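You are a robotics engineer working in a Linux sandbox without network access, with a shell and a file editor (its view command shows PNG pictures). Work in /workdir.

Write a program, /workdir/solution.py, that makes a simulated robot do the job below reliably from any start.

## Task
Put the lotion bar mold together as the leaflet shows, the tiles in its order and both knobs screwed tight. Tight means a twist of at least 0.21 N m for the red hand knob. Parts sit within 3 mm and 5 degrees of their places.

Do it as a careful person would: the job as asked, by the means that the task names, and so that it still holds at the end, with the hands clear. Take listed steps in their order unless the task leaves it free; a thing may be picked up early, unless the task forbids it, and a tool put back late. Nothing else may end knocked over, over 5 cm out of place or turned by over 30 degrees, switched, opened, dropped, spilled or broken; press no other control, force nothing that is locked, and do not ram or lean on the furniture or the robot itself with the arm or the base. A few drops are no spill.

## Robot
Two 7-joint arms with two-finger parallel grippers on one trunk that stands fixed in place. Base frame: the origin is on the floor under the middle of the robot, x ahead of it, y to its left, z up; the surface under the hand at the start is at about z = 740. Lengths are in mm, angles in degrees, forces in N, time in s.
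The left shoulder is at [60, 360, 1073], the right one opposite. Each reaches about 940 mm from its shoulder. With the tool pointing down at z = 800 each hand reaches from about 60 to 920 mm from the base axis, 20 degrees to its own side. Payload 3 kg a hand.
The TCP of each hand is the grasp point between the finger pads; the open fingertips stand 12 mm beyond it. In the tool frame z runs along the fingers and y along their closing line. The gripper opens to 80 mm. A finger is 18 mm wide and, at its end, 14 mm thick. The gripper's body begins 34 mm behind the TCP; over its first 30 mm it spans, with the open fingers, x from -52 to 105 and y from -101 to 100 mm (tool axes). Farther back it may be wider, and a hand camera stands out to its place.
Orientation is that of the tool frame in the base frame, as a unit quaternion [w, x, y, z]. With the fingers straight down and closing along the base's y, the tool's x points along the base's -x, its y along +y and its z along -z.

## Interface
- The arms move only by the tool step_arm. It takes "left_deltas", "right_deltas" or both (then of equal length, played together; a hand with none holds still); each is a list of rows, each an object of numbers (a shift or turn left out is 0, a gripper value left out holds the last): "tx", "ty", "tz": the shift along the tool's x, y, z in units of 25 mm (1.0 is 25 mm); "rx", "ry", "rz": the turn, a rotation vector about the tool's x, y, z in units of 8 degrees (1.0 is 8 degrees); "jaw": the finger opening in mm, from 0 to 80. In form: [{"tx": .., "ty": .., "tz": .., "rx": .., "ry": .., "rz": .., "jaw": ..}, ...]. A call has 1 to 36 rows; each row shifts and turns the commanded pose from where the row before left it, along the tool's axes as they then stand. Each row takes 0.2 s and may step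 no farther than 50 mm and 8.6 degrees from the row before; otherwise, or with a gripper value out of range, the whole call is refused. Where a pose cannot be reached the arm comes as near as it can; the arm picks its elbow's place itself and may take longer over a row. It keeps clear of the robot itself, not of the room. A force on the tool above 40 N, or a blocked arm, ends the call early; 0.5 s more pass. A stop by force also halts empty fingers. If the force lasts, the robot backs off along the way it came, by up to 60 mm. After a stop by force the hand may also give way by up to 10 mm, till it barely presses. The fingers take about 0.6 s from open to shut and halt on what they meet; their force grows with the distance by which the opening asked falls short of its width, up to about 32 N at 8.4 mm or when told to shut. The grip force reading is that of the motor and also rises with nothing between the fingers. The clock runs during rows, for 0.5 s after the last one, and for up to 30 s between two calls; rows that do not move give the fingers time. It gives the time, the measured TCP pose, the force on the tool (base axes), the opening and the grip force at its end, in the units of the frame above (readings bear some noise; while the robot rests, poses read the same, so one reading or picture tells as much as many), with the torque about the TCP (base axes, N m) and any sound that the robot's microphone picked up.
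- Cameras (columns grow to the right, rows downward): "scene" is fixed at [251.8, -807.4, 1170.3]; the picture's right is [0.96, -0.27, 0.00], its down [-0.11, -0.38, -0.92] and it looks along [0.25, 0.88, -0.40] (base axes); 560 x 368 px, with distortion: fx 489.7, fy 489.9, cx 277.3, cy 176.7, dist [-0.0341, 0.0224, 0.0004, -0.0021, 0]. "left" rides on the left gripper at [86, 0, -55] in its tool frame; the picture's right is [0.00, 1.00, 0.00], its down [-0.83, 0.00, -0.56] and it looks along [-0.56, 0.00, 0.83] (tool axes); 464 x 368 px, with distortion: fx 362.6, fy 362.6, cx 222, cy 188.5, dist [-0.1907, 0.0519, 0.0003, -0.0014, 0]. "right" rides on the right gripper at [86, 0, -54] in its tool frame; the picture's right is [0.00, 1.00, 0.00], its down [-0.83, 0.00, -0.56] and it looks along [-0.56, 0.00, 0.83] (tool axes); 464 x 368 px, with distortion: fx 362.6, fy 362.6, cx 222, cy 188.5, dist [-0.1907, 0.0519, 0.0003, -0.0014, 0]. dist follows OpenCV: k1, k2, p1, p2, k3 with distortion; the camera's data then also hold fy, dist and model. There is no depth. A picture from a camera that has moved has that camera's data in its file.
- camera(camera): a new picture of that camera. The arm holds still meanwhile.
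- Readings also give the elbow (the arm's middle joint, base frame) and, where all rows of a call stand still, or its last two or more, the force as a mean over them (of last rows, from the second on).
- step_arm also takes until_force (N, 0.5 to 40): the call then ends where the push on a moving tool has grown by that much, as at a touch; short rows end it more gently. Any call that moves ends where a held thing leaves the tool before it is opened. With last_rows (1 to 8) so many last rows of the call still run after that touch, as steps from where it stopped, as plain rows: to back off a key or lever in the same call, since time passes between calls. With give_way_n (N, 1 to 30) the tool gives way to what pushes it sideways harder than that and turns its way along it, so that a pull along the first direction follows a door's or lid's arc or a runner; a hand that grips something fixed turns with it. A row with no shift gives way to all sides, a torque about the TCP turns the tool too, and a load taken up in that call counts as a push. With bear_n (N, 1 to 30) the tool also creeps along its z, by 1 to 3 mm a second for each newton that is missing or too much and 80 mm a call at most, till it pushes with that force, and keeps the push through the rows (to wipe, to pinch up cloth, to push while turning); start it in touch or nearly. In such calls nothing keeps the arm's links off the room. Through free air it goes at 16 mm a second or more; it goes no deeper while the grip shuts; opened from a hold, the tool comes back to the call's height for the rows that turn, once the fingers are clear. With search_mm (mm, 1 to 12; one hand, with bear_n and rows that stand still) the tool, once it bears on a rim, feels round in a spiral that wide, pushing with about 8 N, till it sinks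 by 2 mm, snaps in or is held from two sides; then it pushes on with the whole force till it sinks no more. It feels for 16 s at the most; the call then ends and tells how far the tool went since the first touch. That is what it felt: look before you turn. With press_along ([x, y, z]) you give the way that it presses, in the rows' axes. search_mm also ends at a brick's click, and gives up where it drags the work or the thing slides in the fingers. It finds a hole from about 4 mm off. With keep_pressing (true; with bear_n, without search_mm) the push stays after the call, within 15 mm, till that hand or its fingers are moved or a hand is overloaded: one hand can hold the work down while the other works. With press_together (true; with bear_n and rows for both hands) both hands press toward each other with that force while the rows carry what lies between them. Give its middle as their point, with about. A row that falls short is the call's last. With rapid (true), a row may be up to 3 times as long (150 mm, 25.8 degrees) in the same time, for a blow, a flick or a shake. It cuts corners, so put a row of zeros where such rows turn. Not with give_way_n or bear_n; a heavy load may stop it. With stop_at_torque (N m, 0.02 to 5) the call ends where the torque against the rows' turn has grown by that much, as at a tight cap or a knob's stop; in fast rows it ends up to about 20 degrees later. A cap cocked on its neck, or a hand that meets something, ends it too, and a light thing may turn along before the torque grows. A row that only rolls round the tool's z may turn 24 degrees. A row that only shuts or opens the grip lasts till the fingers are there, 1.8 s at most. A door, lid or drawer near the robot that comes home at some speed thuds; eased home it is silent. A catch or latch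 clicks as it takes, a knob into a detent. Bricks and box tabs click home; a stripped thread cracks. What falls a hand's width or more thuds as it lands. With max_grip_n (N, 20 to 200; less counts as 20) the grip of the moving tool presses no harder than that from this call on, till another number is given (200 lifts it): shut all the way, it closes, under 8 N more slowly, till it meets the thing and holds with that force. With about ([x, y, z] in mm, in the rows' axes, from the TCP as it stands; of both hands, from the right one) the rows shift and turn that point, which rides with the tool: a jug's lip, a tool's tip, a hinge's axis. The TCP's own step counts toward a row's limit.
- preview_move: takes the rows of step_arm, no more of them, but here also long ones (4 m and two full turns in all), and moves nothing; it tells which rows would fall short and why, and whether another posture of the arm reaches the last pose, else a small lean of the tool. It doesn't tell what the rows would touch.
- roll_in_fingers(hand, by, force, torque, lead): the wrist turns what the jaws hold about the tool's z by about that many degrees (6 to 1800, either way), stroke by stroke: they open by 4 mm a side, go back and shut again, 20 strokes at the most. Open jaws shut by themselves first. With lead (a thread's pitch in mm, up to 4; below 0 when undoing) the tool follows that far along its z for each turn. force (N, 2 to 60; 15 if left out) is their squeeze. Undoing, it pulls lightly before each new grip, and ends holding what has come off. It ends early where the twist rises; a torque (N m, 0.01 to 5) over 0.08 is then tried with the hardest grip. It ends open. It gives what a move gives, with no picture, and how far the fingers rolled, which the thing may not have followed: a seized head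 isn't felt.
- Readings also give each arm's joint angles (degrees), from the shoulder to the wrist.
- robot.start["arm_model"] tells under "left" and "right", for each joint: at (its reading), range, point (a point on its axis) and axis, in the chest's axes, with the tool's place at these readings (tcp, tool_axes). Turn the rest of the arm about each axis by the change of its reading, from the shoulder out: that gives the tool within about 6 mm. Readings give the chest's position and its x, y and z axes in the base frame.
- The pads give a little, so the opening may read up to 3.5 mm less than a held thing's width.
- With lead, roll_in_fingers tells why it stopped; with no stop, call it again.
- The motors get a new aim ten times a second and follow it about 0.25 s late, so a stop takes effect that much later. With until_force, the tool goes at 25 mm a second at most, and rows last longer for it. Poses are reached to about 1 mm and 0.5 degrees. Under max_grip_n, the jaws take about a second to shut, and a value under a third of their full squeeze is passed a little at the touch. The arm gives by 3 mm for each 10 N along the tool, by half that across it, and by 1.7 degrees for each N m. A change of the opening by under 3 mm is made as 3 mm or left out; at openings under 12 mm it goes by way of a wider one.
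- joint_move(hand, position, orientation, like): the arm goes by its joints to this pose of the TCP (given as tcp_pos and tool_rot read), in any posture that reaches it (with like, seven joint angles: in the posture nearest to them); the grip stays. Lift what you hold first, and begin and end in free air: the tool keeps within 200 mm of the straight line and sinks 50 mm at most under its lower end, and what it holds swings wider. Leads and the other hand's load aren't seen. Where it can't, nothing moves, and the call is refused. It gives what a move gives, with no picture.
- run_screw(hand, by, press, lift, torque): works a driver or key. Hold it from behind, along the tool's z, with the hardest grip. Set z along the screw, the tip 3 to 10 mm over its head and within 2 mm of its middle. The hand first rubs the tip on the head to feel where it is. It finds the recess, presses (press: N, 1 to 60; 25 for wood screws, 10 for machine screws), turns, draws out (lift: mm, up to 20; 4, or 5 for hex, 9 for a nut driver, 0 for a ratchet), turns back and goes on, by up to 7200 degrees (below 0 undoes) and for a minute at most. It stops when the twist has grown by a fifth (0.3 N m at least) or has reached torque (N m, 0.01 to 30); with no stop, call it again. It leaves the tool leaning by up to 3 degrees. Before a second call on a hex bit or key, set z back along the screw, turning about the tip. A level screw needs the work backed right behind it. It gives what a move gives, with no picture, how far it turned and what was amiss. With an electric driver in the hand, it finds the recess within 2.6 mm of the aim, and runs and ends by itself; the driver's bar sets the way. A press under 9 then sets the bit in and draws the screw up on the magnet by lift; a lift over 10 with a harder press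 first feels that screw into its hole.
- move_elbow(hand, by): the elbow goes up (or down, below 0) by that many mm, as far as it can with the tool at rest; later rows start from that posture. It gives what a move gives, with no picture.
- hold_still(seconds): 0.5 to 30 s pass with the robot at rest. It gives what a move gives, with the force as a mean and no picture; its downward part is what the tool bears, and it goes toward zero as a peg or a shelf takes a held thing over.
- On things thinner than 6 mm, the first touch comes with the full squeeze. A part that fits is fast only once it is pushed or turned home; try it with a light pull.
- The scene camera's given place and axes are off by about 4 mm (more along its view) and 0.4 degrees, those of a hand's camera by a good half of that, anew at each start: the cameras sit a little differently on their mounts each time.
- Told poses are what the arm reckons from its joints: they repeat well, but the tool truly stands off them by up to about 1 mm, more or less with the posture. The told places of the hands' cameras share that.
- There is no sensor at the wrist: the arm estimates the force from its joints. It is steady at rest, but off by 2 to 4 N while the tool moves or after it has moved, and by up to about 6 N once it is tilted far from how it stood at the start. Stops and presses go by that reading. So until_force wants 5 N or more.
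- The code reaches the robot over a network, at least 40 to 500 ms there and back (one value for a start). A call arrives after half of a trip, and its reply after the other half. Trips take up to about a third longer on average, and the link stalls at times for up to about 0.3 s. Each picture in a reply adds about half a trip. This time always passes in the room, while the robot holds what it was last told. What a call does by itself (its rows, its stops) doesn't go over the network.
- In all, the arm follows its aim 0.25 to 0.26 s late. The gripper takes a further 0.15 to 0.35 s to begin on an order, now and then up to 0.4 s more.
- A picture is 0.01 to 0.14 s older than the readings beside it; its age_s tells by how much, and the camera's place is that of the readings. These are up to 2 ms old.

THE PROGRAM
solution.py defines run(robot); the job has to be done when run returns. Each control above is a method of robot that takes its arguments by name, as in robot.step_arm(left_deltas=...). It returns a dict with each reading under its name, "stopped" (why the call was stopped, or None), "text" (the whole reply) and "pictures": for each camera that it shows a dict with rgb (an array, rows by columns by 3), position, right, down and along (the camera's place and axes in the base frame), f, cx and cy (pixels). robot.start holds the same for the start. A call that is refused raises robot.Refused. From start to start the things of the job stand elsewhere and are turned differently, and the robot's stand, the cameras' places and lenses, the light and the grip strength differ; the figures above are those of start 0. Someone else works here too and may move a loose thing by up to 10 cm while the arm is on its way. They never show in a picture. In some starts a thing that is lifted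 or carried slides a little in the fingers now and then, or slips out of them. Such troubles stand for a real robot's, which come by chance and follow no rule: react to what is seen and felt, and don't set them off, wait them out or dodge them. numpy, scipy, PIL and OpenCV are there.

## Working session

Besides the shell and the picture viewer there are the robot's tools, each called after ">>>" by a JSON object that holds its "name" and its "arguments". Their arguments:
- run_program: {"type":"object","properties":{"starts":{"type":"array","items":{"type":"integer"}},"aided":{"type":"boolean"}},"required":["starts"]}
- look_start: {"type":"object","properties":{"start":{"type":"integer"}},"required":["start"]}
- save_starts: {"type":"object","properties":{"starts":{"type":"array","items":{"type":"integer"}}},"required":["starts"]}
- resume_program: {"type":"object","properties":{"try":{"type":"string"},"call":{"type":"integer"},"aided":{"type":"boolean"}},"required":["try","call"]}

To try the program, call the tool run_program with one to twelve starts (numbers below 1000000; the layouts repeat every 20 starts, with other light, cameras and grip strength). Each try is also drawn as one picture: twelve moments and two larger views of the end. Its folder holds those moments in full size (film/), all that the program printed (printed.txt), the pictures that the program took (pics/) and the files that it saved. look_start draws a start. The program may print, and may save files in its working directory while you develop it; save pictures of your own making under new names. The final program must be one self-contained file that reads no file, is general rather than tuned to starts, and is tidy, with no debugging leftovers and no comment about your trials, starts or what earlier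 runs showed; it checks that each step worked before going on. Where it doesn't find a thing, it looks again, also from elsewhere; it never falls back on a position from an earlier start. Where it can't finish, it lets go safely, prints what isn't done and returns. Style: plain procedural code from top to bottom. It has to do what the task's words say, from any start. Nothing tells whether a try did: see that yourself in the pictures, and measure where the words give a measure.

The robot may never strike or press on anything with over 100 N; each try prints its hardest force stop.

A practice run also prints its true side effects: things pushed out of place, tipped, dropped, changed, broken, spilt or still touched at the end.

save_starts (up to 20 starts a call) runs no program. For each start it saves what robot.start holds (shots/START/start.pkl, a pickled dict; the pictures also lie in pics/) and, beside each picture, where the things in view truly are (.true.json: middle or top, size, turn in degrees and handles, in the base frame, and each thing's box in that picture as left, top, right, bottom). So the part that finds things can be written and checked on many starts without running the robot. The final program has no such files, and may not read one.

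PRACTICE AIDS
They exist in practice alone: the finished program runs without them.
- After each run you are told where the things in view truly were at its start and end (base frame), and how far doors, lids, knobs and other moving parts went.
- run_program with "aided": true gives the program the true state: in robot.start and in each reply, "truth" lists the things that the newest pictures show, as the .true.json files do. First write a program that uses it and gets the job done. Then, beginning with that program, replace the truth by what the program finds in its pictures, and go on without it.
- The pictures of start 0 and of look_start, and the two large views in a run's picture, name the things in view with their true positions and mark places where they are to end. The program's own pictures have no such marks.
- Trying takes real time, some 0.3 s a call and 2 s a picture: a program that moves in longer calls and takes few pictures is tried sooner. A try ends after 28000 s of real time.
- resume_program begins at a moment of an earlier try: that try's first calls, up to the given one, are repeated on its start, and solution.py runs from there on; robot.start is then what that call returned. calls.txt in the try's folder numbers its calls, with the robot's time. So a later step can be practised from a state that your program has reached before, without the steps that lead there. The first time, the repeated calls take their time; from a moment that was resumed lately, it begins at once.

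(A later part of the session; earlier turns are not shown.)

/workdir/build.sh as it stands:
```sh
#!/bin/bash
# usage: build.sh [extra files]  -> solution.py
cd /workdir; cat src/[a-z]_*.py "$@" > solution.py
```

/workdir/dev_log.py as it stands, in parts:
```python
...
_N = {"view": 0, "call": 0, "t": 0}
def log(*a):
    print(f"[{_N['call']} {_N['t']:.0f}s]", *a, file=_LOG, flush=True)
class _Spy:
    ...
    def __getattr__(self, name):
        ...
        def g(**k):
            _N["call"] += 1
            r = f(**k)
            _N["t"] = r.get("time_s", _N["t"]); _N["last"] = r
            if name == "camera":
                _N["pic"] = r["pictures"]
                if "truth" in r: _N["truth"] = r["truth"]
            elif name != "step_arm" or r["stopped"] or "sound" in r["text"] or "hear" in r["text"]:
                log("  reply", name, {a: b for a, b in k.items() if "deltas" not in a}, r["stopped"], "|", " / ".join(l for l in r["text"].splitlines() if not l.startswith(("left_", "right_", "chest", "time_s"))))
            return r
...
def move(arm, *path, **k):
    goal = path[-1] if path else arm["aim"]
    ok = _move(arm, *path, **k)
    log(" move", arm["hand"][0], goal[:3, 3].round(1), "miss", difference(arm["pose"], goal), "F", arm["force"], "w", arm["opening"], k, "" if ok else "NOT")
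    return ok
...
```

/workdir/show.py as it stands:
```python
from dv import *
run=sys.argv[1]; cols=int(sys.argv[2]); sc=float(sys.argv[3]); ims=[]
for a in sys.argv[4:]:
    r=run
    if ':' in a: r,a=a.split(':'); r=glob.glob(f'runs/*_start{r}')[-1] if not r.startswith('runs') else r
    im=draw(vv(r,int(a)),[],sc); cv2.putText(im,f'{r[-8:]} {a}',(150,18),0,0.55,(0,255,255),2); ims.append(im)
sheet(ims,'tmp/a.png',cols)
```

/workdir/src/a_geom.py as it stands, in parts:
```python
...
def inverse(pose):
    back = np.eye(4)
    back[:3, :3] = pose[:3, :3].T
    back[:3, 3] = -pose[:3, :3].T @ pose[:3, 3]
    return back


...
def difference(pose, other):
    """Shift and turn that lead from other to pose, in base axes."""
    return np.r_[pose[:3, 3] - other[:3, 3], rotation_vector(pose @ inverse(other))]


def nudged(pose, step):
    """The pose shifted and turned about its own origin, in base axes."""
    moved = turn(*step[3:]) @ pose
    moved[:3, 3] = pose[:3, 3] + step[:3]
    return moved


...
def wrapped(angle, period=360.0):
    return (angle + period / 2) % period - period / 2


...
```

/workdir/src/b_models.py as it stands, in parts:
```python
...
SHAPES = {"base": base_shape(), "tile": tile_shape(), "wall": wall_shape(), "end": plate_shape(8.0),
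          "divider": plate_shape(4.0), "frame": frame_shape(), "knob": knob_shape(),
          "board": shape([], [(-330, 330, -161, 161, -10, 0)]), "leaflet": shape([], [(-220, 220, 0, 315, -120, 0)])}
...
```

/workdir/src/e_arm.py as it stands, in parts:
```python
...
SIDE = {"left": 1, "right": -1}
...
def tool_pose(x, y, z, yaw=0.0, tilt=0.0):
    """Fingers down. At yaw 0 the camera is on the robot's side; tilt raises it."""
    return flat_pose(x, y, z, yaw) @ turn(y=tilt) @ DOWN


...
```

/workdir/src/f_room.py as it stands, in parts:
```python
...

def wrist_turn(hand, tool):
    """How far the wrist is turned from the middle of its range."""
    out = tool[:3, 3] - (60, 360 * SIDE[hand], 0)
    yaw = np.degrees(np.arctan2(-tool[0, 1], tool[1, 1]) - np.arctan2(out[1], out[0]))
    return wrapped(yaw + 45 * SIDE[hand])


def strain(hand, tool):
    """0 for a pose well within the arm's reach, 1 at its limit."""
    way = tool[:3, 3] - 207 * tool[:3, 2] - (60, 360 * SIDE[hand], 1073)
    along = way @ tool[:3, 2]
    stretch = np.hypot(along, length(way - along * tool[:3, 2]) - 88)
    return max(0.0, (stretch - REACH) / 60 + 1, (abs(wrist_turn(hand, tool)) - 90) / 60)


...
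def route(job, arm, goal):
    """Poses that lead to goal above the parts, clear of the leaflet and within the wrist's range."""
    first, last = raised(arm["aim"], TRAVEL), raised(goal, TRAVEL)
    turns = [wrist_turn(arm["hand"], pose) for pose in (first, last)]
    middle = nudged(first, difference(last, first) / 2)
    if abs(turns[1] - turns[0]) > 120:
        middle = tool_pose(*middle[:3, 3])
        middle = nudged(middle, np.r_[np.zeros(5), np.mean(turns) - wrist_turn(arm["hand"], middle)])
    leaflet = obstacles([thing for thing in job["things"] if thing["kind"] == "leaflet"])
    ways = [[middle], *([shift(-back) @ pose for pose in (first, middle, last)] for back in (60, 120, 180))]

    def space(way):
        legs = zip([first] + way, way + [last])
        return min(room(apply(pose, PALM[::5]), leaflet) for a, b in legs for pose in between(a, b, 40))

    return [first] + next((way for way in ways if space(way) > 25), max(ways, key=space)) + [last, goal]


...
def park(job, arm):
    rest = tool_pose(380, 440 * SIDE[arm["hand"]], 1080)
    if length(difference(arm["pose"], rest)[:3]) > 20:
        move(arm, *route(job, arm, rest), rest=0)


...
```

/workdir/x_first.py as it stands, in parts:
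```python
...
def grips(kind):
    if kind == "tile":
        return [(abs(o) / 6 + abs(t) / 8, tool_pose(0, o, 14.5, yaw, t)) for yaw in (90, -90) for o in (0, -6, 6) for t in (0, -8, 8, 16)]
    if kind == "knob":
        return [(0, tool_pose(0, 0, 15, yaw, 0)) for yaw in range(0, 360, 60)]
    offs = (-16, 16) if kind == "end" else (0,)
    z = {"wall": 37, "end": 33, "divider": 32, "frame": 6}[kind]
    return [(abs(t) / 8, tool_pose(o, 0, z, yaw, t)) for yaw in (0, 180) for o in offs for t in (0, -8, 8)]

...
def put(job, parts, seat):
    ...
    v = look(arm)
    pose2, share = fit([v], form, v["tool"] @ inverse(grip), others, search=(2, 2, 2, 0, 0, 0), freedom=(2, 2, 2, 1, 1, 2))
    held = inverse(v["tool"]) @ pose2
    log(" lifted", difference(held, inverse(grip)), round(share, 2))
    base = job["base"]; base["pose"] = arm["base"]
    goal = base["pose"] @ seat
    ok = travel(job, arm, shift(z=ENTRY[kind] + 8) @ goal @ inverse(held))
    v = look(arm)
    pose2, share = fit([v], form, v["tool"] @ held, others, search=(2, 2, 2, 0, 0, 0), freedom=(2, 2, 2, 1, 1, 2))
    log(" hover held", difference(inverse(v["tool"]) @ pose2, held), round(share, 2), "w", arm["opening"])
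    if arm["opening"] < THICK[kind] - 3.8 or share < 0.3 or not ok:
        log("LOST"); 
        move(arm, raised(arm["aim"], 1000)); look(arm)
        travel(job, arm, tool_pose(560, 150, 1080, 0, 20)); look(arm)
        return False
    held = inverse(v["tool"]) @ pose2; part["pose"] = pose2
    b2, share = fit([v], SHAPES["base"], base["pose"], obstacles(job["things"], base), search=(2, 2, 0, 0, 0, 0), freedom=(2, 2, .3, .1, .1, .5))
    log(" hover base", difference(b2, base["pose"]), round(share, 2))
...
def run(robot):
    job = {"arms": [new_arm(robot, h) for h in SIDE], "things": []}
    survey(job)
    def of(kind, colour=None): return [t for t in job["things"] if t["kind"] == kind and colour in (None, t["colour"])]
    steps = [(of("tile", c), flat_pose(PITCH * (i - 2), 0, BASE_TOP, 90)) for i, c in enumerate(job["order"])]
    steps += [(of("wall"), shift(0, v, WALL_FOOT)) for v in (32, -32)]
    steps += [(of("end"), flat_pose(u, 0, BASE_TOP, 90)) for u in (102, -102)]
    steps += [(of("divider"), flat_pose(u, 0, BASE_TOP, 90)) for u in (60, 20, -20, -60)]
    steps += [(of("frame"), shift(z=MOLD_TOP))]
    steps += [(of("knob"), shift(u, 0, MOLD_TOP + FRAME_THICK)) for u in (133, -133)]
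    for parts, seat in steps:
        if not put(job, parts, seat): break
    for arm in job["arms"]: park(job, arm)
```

View /workdir/runs/010_start0/film.png

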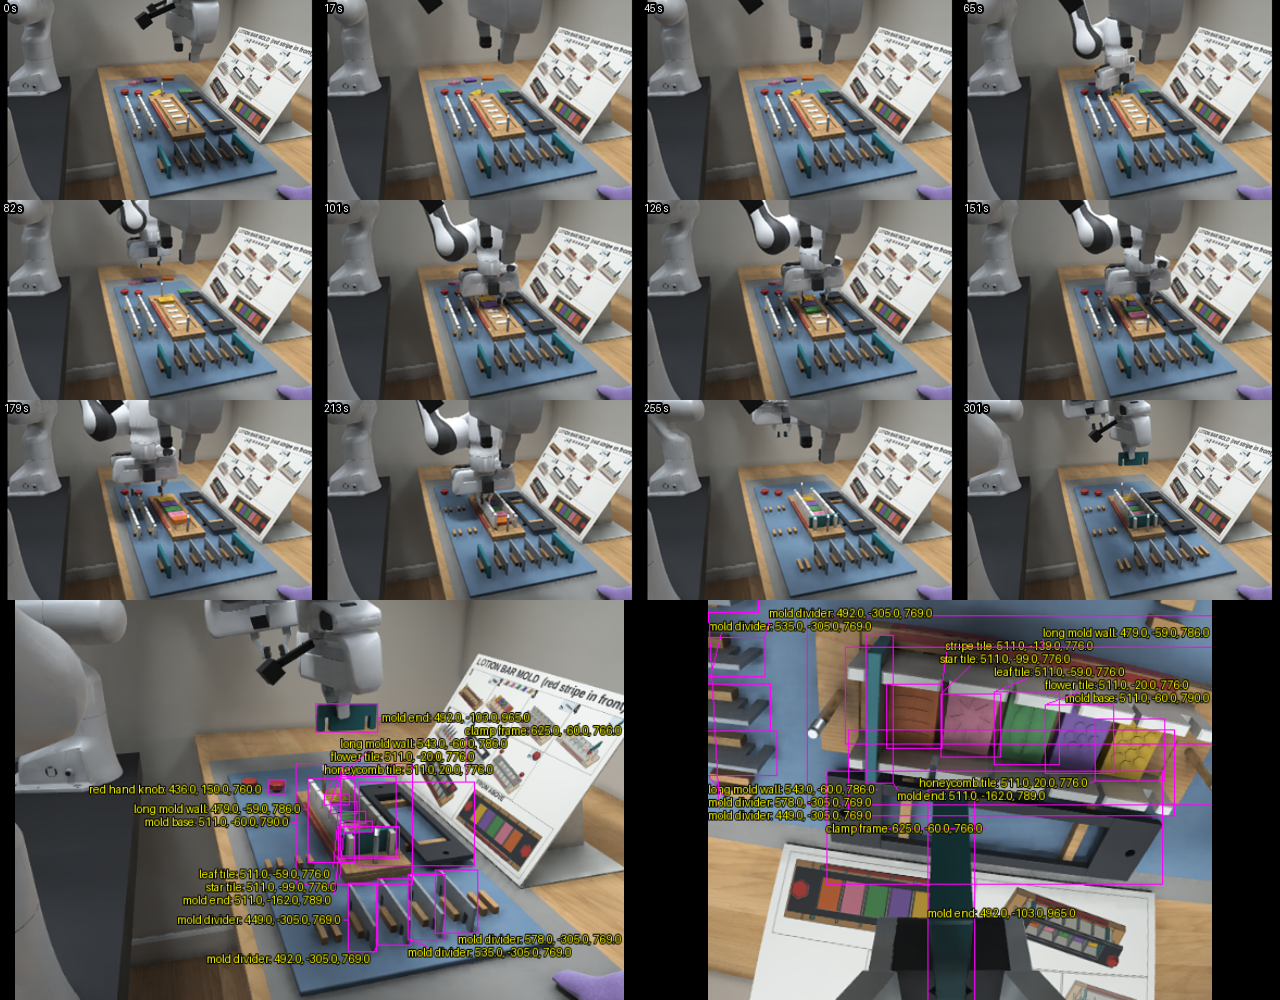

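```bash
cd /workdir && python3 - <<'E'
s=open('/workdir/dev_log.py').read()
s+='''_fit = fit
_FITS = []
def fit(views, form, guess, others=(), **k):
    r = _fit(views, form, guess, others, **k)
    kind = next((a for a, b in SHAPES.items() if b is form), None)
    if kind and all("n" in v for v in views):
        _pk.dump(([v["n"] for v in views], kind, guess, r, [(next(a for a, b in SHAPES.items() if b is f), p) for f, p in others], k), _FITLOG); _FITLOG.flush()
    return r
_FITLOG = open("fits.pkl", "wb")
'''
s=s.replace('''"w", arm["opening"], k,''','''"w", arm["opening"], "elb", np.round(_N["last"][arm["hand"] + "_elbow"]), "q7", _N["last"][arm["hand"] + "_joint angles"][6], k,''')
s=s.replace('''" / ".join(l for l in r["text"].splitlines() if not l.startswith(("left_", "right_", "chest", "time_s")))''','''" / ".join(l for l in r["text"].splitlines() if not l.startswith(("left_", "right_", "chest", "time_s", "stopped", "left joints", "right joints")))''').replace('''r["stopped"], "|"''','''(r["stopped"] or "").split(";")[0], "|"''')
open('/workdir/dev_log.py','w').write(s)
E
python3 show.py runs/010_start0 3 1.1 21 22 23 24 36 37
```

```text
(no output)
```

View /workdir/tmp/a.png

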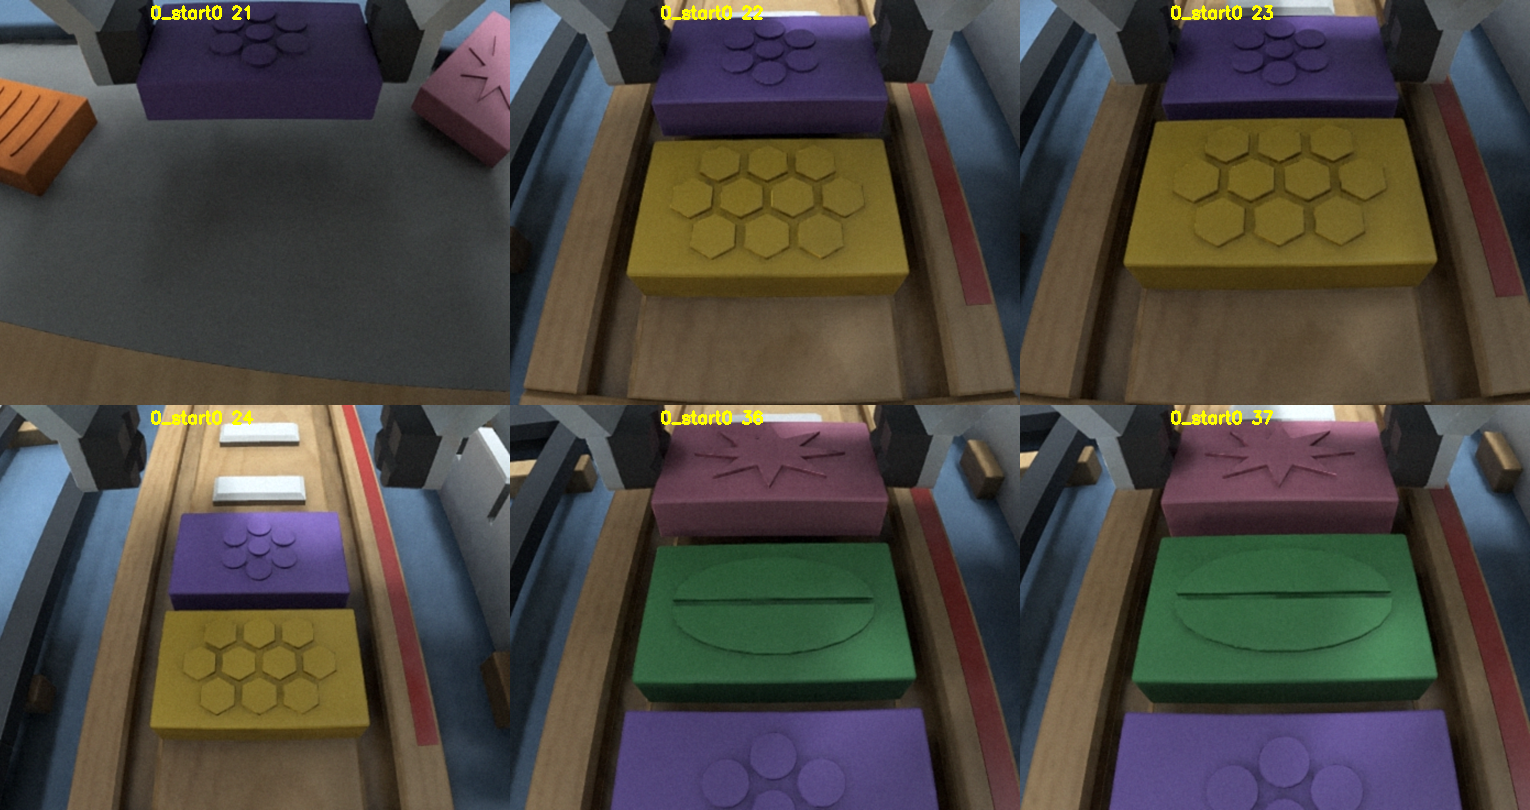

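```bash
cd /workdir
python3 - <<'E'
s=open('/workdir/src/f_room.py').read()
old=s[s.index('def wrist_turn'):s.index('def strain')]
new='''def bearing(hand, tool):
    """The direction from the shoulder in which the wrist is at the middle of its range."""
    return np.degrees(np.arctan2(tool[1, 3] - 360 * SIDE[hand], tool[0, 3] - 60)) - 45 * SIDE[hand]


def wrist_turn(hand, tool):
    """How far the wrist is turned from the middle of its range."""
    return wrapped(np.degrees(np.arctan2(-tool[0, 1], tool[1, 1])) - bearing(hand, tool))


'''
s=s.replace(old,new)
old=s[s.index('    turns = [wrist_turn'):s.index('    leaflet = obstacles')]
new='''    yaws = [bearing(arm["hand"], pose) + wrist_turn(arm["hand"], pose) for pose in (first, last)]
    middle = nudged(first, np.r_[last[:3, 3] - first[:3, 3], 0, 0, yaws[1] - yaws[0]] / 2)
'''
s=s.replace(old,new).replace('tool_pose(380, 440 * SIDE[arm["hand"]], 1080)','tool_pose(400, 380 * SIDE[arm["hand"]], 1060)')
open('/workdir/src/f_room.py','w').write(s)
s=open('/workdir/x_first.py').read()
s=s.replace('tool_pose(0, o, 14.5, yaw, t)) for yaw in (90, -90) for o in (0, -6, 6) for t in (0, -8, 8, 16)]','tool_pose(0, o, 14.5 + abs(t) / 10, yaw, t)) for yaw in (90, -90) for o in (0, -6, 6) for t in (0, -8, 8, -16, 16, 24, 32)]')
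s=s.replace('''    pose2, share = fit([v], form, v["tool"] @ held, others, search=(2, 2, 2, 0, 0, 0), freedom=(2, 2, 2, 1, 1, 2))
''','''    S, F = ((0, 8, 8, 8, 0, 0), (1, 5, 5, 8, 1, 1)) if kind == "tile" else ((8, 0, 8, 0, 6, 0), (5, 1, 5, 1, 8, 1))
    pose2, share = max((fit([v], form, v["tool"] @ held, others, search=s, freedom=F) for s in (None, S)), key=lambda r: r[1])
''')
s=s.replace('''difference(inverse(v["tool"]) @ pose2, held), round(share, 2), "w", arm["opening"])''','''difference(inverse(v["tool"]) @ pose2, held), round(share, 2), "w", arm["opening"], "v", v["n"])''')
s=s.replace("for yaw in range(0, 360, 60)]","for yaw in range(0, 360, 60)]").replace('''    for parts, seat in steps:
        if not put''','''    for parts, seat in steps:
        if not put''')
open('/workdir/x_first.py','w').write(s)
E
./build.sh dev_log.py x_first.py; python3 -c "import solution"; cat > lg.sh <<'E'
#!/bin/bash
# usage: lg.sh run-number pattern
for d in runs/$1_start*; do echo "== $d"; grep -E "$2" $d/log.txt | cut -c1-${3:-170}; done
E
chmod +x lg.sh
```

```text
(no output)
```

>>> {"name": "run_program", "arguments": {"starts": [0,2,4,5]}}

```text
start 0: the program ran to its end; ended at 237 s after 159 calls; force stops 0; side effects: none; picture: runs/011_start0/film.png
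truly, at the start (base frame, mm): mold base middle [511.0, -60.0, 790.0], turned -90.0 degrees; honeycomb tile middle [510.0, 135.0, 756.0], turned -55.0 degrees; flower tile middle [526.0, 323.0, 746.0], turned 97.0 degrees; leaf tile middle [626.0, 127.0, 756.0], turned -95.0 degrees; star tile middle [447.0, 291.0, 752.0], turned 144.0 degrees; stripe tile middle [614.0, 329.0, 746.0], turned -102.0 degrees; long mold wall middle [373.0, -60.0, 772.0], turned -90.0 degrees; long mold wall middle [419.0, -60.0, 772.0], turned -90.0 degrees; mold end middle [621.0, -305.0, 769.0], turned 0.0 degrees; mold divider middle [578.0, -305.0, 769.0], turned 0.0 degrees; mold divider middle [535.0, -305.0, 769.0], turned 0.0 degrees; mold divider middle [492.0, -305.0, 769.0], turned 0.0 degrees; mold divider middle [449.0, -305.0, 769.0], turned 0.0 degrees; mold end middle [406.0, -305.0, 769.0], turned 0.0 degrees; clamp frame middle [625.0, -60.0, 766.0], turned -90.0 degrees; red hand knob middle [436.0, 150.0, 760.0], turned -90.0 degrees
truly, at the end (base frame, mm): mold base middle [511.0, -59.0, 790.0], turned -90.0 degrees; honeycomb tile middle [510.0, 21.0, 776.0], turned -90.0 degrees; flower tile middle [510.0, -19.0, 776.0], turned 90.0 degrees; leaf tile middle [511.0, -59.0, 776.0], turned -90.0 degrees; star tile middle [510.0, -100.0, 776.0], turned 90.0 degrees; stripe tile middle [510.0, -139.0, 776.0], turned -90.0 degrees; long mold wall middle [478.0, -59.0, 786.0], turned -90.0 degrees; long mold wall middle [543.0, -59.0, 786.0], turned -90.0 degrees; mold end middle [621.0, -305.0, 769.0], turned 0.0 degrees; mold divider middle [578.0, -305.0, 769.0], turned 0.0 degrees; mold divider middle [535.0, -305.0, 769.0], turned 0.0 degrees; mold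 divider middle [492.0, -305.0, 769.0], turned 0.0 degrees; mold divider middle [449.0, -305.0, 769.0], turned 0.0 degrees; mold end middle [406.0, -305.0, 769.0], turned 0.0 degrees; clamp frame middle [625.0, -60.0, 766.0], turned -90.0 degrees; red hand knob middle [436.0, 150.0, 760.0], turned -90.0 degrees

start 2: the program ran to its end; ended at 70 s after 33 calls; force stops 0; side effects: none; picture: runs/011_start2/film.png
truly, at the start (base frame, mm): mold base middle [561.0, 90.0, 790.0], turned -90.0 degrees; honeycomb tile middle [568.0, 282.0, 756.0], turned 6.0 degrees; flower tile middle [594.0, 366.0, 756.0], turned 137.0 degrees; leaf tile middle [695.0, 293.0, 756.0], turned 93.0 degrees; star tile middle [618.0, 471.0, 746.0], turned 120.0 degrees; stripe tile middle [501.0, 365.0, 756.0], turned -18.0 degrees; long mold wall middle [423.0, 90.0, 772.0], turned -90.0 degrees; long mold wall middle [469.0, 90.0, 772.0], turned -90.0 degrees; mold end middle [671.0, -155.0, 769.0], turned 0.0 degrees; mold divider middle [628.0, -155.0, 769.0], turned 0.0 degrees; mold divider middle [585.0, -155.0, 769.0], turned 0.0 degrees; mold divider middle [542.0, -155.0, 769.0], turned 0.0 degrees; mold divider middle [499.0, -155.0, 769.0], turned 0.0 degrees; mold end middle [456.0, -155.0, 769.0], turned 0.0 degrees; clamp frame middle [675.0, 90.0, 766.0], turned -90.0 degrees; red hand knob middle [504.0, 275.0, 760.0], turned -54.0 degrees
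truly, at the end (base frame, mm): mold base middle [561.0, 90.0, 790.0], turned -90.0 degrees; honeycomb tile middle [568.0, 282.0, 756.0], turned 6.0 degrees; flower tile middle [594.0, 366.0, 756.0], turned 137.0 degrees; leaf tile middle [695.0, 293.0, 756.0], turned 93.0 degrees; star tile middle [618.0, 471.0, 746.0], turned 120.0 degrees; stripe tile middle [501.0, 365.0, 756.0], turned -18.0 degrees; long mold wall middle [423.0, 90.0, 772.0], turned -90.0 degrees; long mold wall middle [469.0, 90.0, 772.0], turned -90.0 degrees; mold end middle [671.0, -155.0, 769.0], turned 0.0 degrees; mold divider middle [628.0, -155.0, 769.0], turned 0.0 degrees; mold divider middle [585.0, -155.0, 769.0], turned 0.0 degrees; mold divider middle [542.0, -155.0, 769.0], turned 0.0 degrees; mold divider middle [499.0, -155.0, 769.0], turned 0.0 degrees; mold end middle [456.0, -155.0, 769.0], turned 0.0 degrees; clamp frame middle [675.0, 90.0, 766.0], turned -90.0 degrees; red hand knob middle [504.0, 275.0, 760.0], turned -54.0 degrees

start 4: the program ran to its end; ended at 152 s after 87 calls; force stops 0; side effects: none; picture: runs/011_start4/film.png
truly, at the start (base frame, mm): mold base middle [515.0, 35.0, 790.0], turned -88.0 degrees; honeycomb tile middle [513.0, 247.0, 756.0], turned 40.0 degrees; flower tile middle [616.0, 358.0, 756.0], turned -78.0 degrees; leaf tile middle [621.0, 259.0, 756.0], turned 59.0 degrees; star tile middle [533.0, 387.0, 752.0], turned -10.0 degrees; stripe tile middle [430.0, 312.0, 756.0], turned 167.0 degrees; long mold wall middle [377.0, 31.0, 772.0], turned -88.0 degrees; long mold wall middle [423.0, 32.0, 772.0], turned -88.0 degrees; mold end middle [632.0, -207.0, 769.0], turned 2.0 degrees; mold divider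 middle [589.0, -208.0, 769.0], turned 2.0 degrees; mold divider middle [546.0, -210.0, 769.0], turned 2.0 degrees; mold divider middle [503.0, -211.0, 769.0], turned 2.0 degrees; mold divider middle [460.0, -212.0, 769.0], turned 2.0 degrees; mold end middle [417.0, -213.0, 769.0], turned 2.0 degrees; clamp frame middle [629.0, 38.0, 766.0], turned -88.0 degrees; red hand knob middle [434.0, 242.0, 760.0], turned -88.0 degrees
truly, at the end (base frame, mm): mold base middle [515.0, 35.0, 790.0], turned -88.0 degrees; honeycomb tile middle [513.0, 115.0, 776.0], turned 92.0 degrees; flower tile middle [514.0, 75.0, 776.0], turned -88.0 degrees; leaf tile middle [514.0, 35.0, 776.0], turned 91.0 degrees; star tile middle [533.0, 387.0, 752.0], turned -10.0 degrees; stripe tile middle [430.0, 312.0, 756.0], turned 167.0 degrees; long mold wall middle [377.0, 31.0, 772.0], turned -88.0 degrees; long mold wall middle [423.0, 32.0, 772.0], turned -88.0 degrees; mold end middle [632.0, -207.0, 769.0], turned 2.0 degrees; mold divider middle [589.0, -208.0, 769.0], turned 2.0 degrees; mold divider middle [546.0, -210.0, 769.0], turned 2.0 degrees; mold divider middle [503.0, -211.0, 769.0], turned 2.0 degrees; mold divider middle [460.0, -212.0, 769.0], turned 2.0 degrees; mold end middle [417.0, -213.0, 769.0], turned 2.0 degrees; clamp frame middle [629.0, 38.0, 766.0], turned -88.0 degrees; red hand knob middle [434.0, 242.0, 760.0], turned -88.0 degrees

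start 5: the program ran to its end; ended at 436 s after 275 calls; force stops 0; side effects: none; picture: runs/011_start5/film.png
truly, at the start (base frame, mm): mold base middle [510.0, 61.0, 790.0], turned -88.0 degrees; honeycomb tile middle [480.0, 282.0, 756.0], turned -11.0 degrees; flower tile middle [615.0, 468.0, 746.0], turned 99.0 degrees; leaf tile middle [635.0, 262.0, 756.0], turned 180.0 degrees; star tile middle [483.0, 452.0, 746.0], turned -139.0 degrees; stripe tile middle [380.0, 346.0, 756.0], turned 70.0 degrees; long mold wall middle [372.0, 58.0, 772.0], turned -88.0 degrees; long mold wall middle [418.0, 59.0, 772.0], turned -88.0 degrees; mold end middle [627.0, -180.0, 769.0], turned 2.0 degrees; mold divider middle [584.0, -182.0, 769.0], turned 2.0 degrees; mold divider middle [541.0, -183.0, 769.0], turned 2.0 degrees; mold divider middle [498.0, -184.0, 769.0], turned 2.0 degrees; mold divider middle [455.0, -185.0, 769.0], turned 2.0 degrees; mold end middle [412.0, -186.0, 769.0], turned 2.0 degrees; clamp frame middle [624.0, 65.0, 766.0], turned -88.0 degrees; red hand knob middle [414.0, 210.0, 760.0], turned -88.0 degrees
truly, at the end (base frame, mm): mold base middle [510.0, 62.0, 790.0], turned -88.0 degrees; honeycomb tile middle [508.0, 142.0, 776.0], turned -88.0 degrees; flower tile middle [509.0, 102.0, 776.0], turned 92.0 degrees; leaf tile middle [510.0, 62.0, 776.0], turned 92.0 degrees; star tile middle [511.0, 22.0, 776.0], turned 92.0 degrees; stripe tile middle [512.0, -18.0, 776.0], turned 92.0 degrees; long mold wall middle [542.0, 63.0, 786.0], turned -88.0 degrees; long mold wall middle [478.0, 61.0, 786.0], turned -88.0 degrees; mold end middle [508.0, 164.0, 789.0], turned 92.0 degrees; mold divider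 middle [509.0, 121.0, 789.0], turned 92.0 degrees; mold divider middle [510.0, 82.0, 789.0], turned 92.0 degrees; mold divider middle [512.0, 2.0, 789.0], turned 92.0 degrees; mold divider middle [511.0, 41.0, 789.0], turned 92.0 degrees; mold end middle [513.0, -40.0, 789.0], turned 92.0 degrees; clamp frame middle [624.0, 65.0, 766.0], turned -88.0 degrees; red hand knob middle [414.0, 210.0, 760.0], turned -88.0 degrees
```

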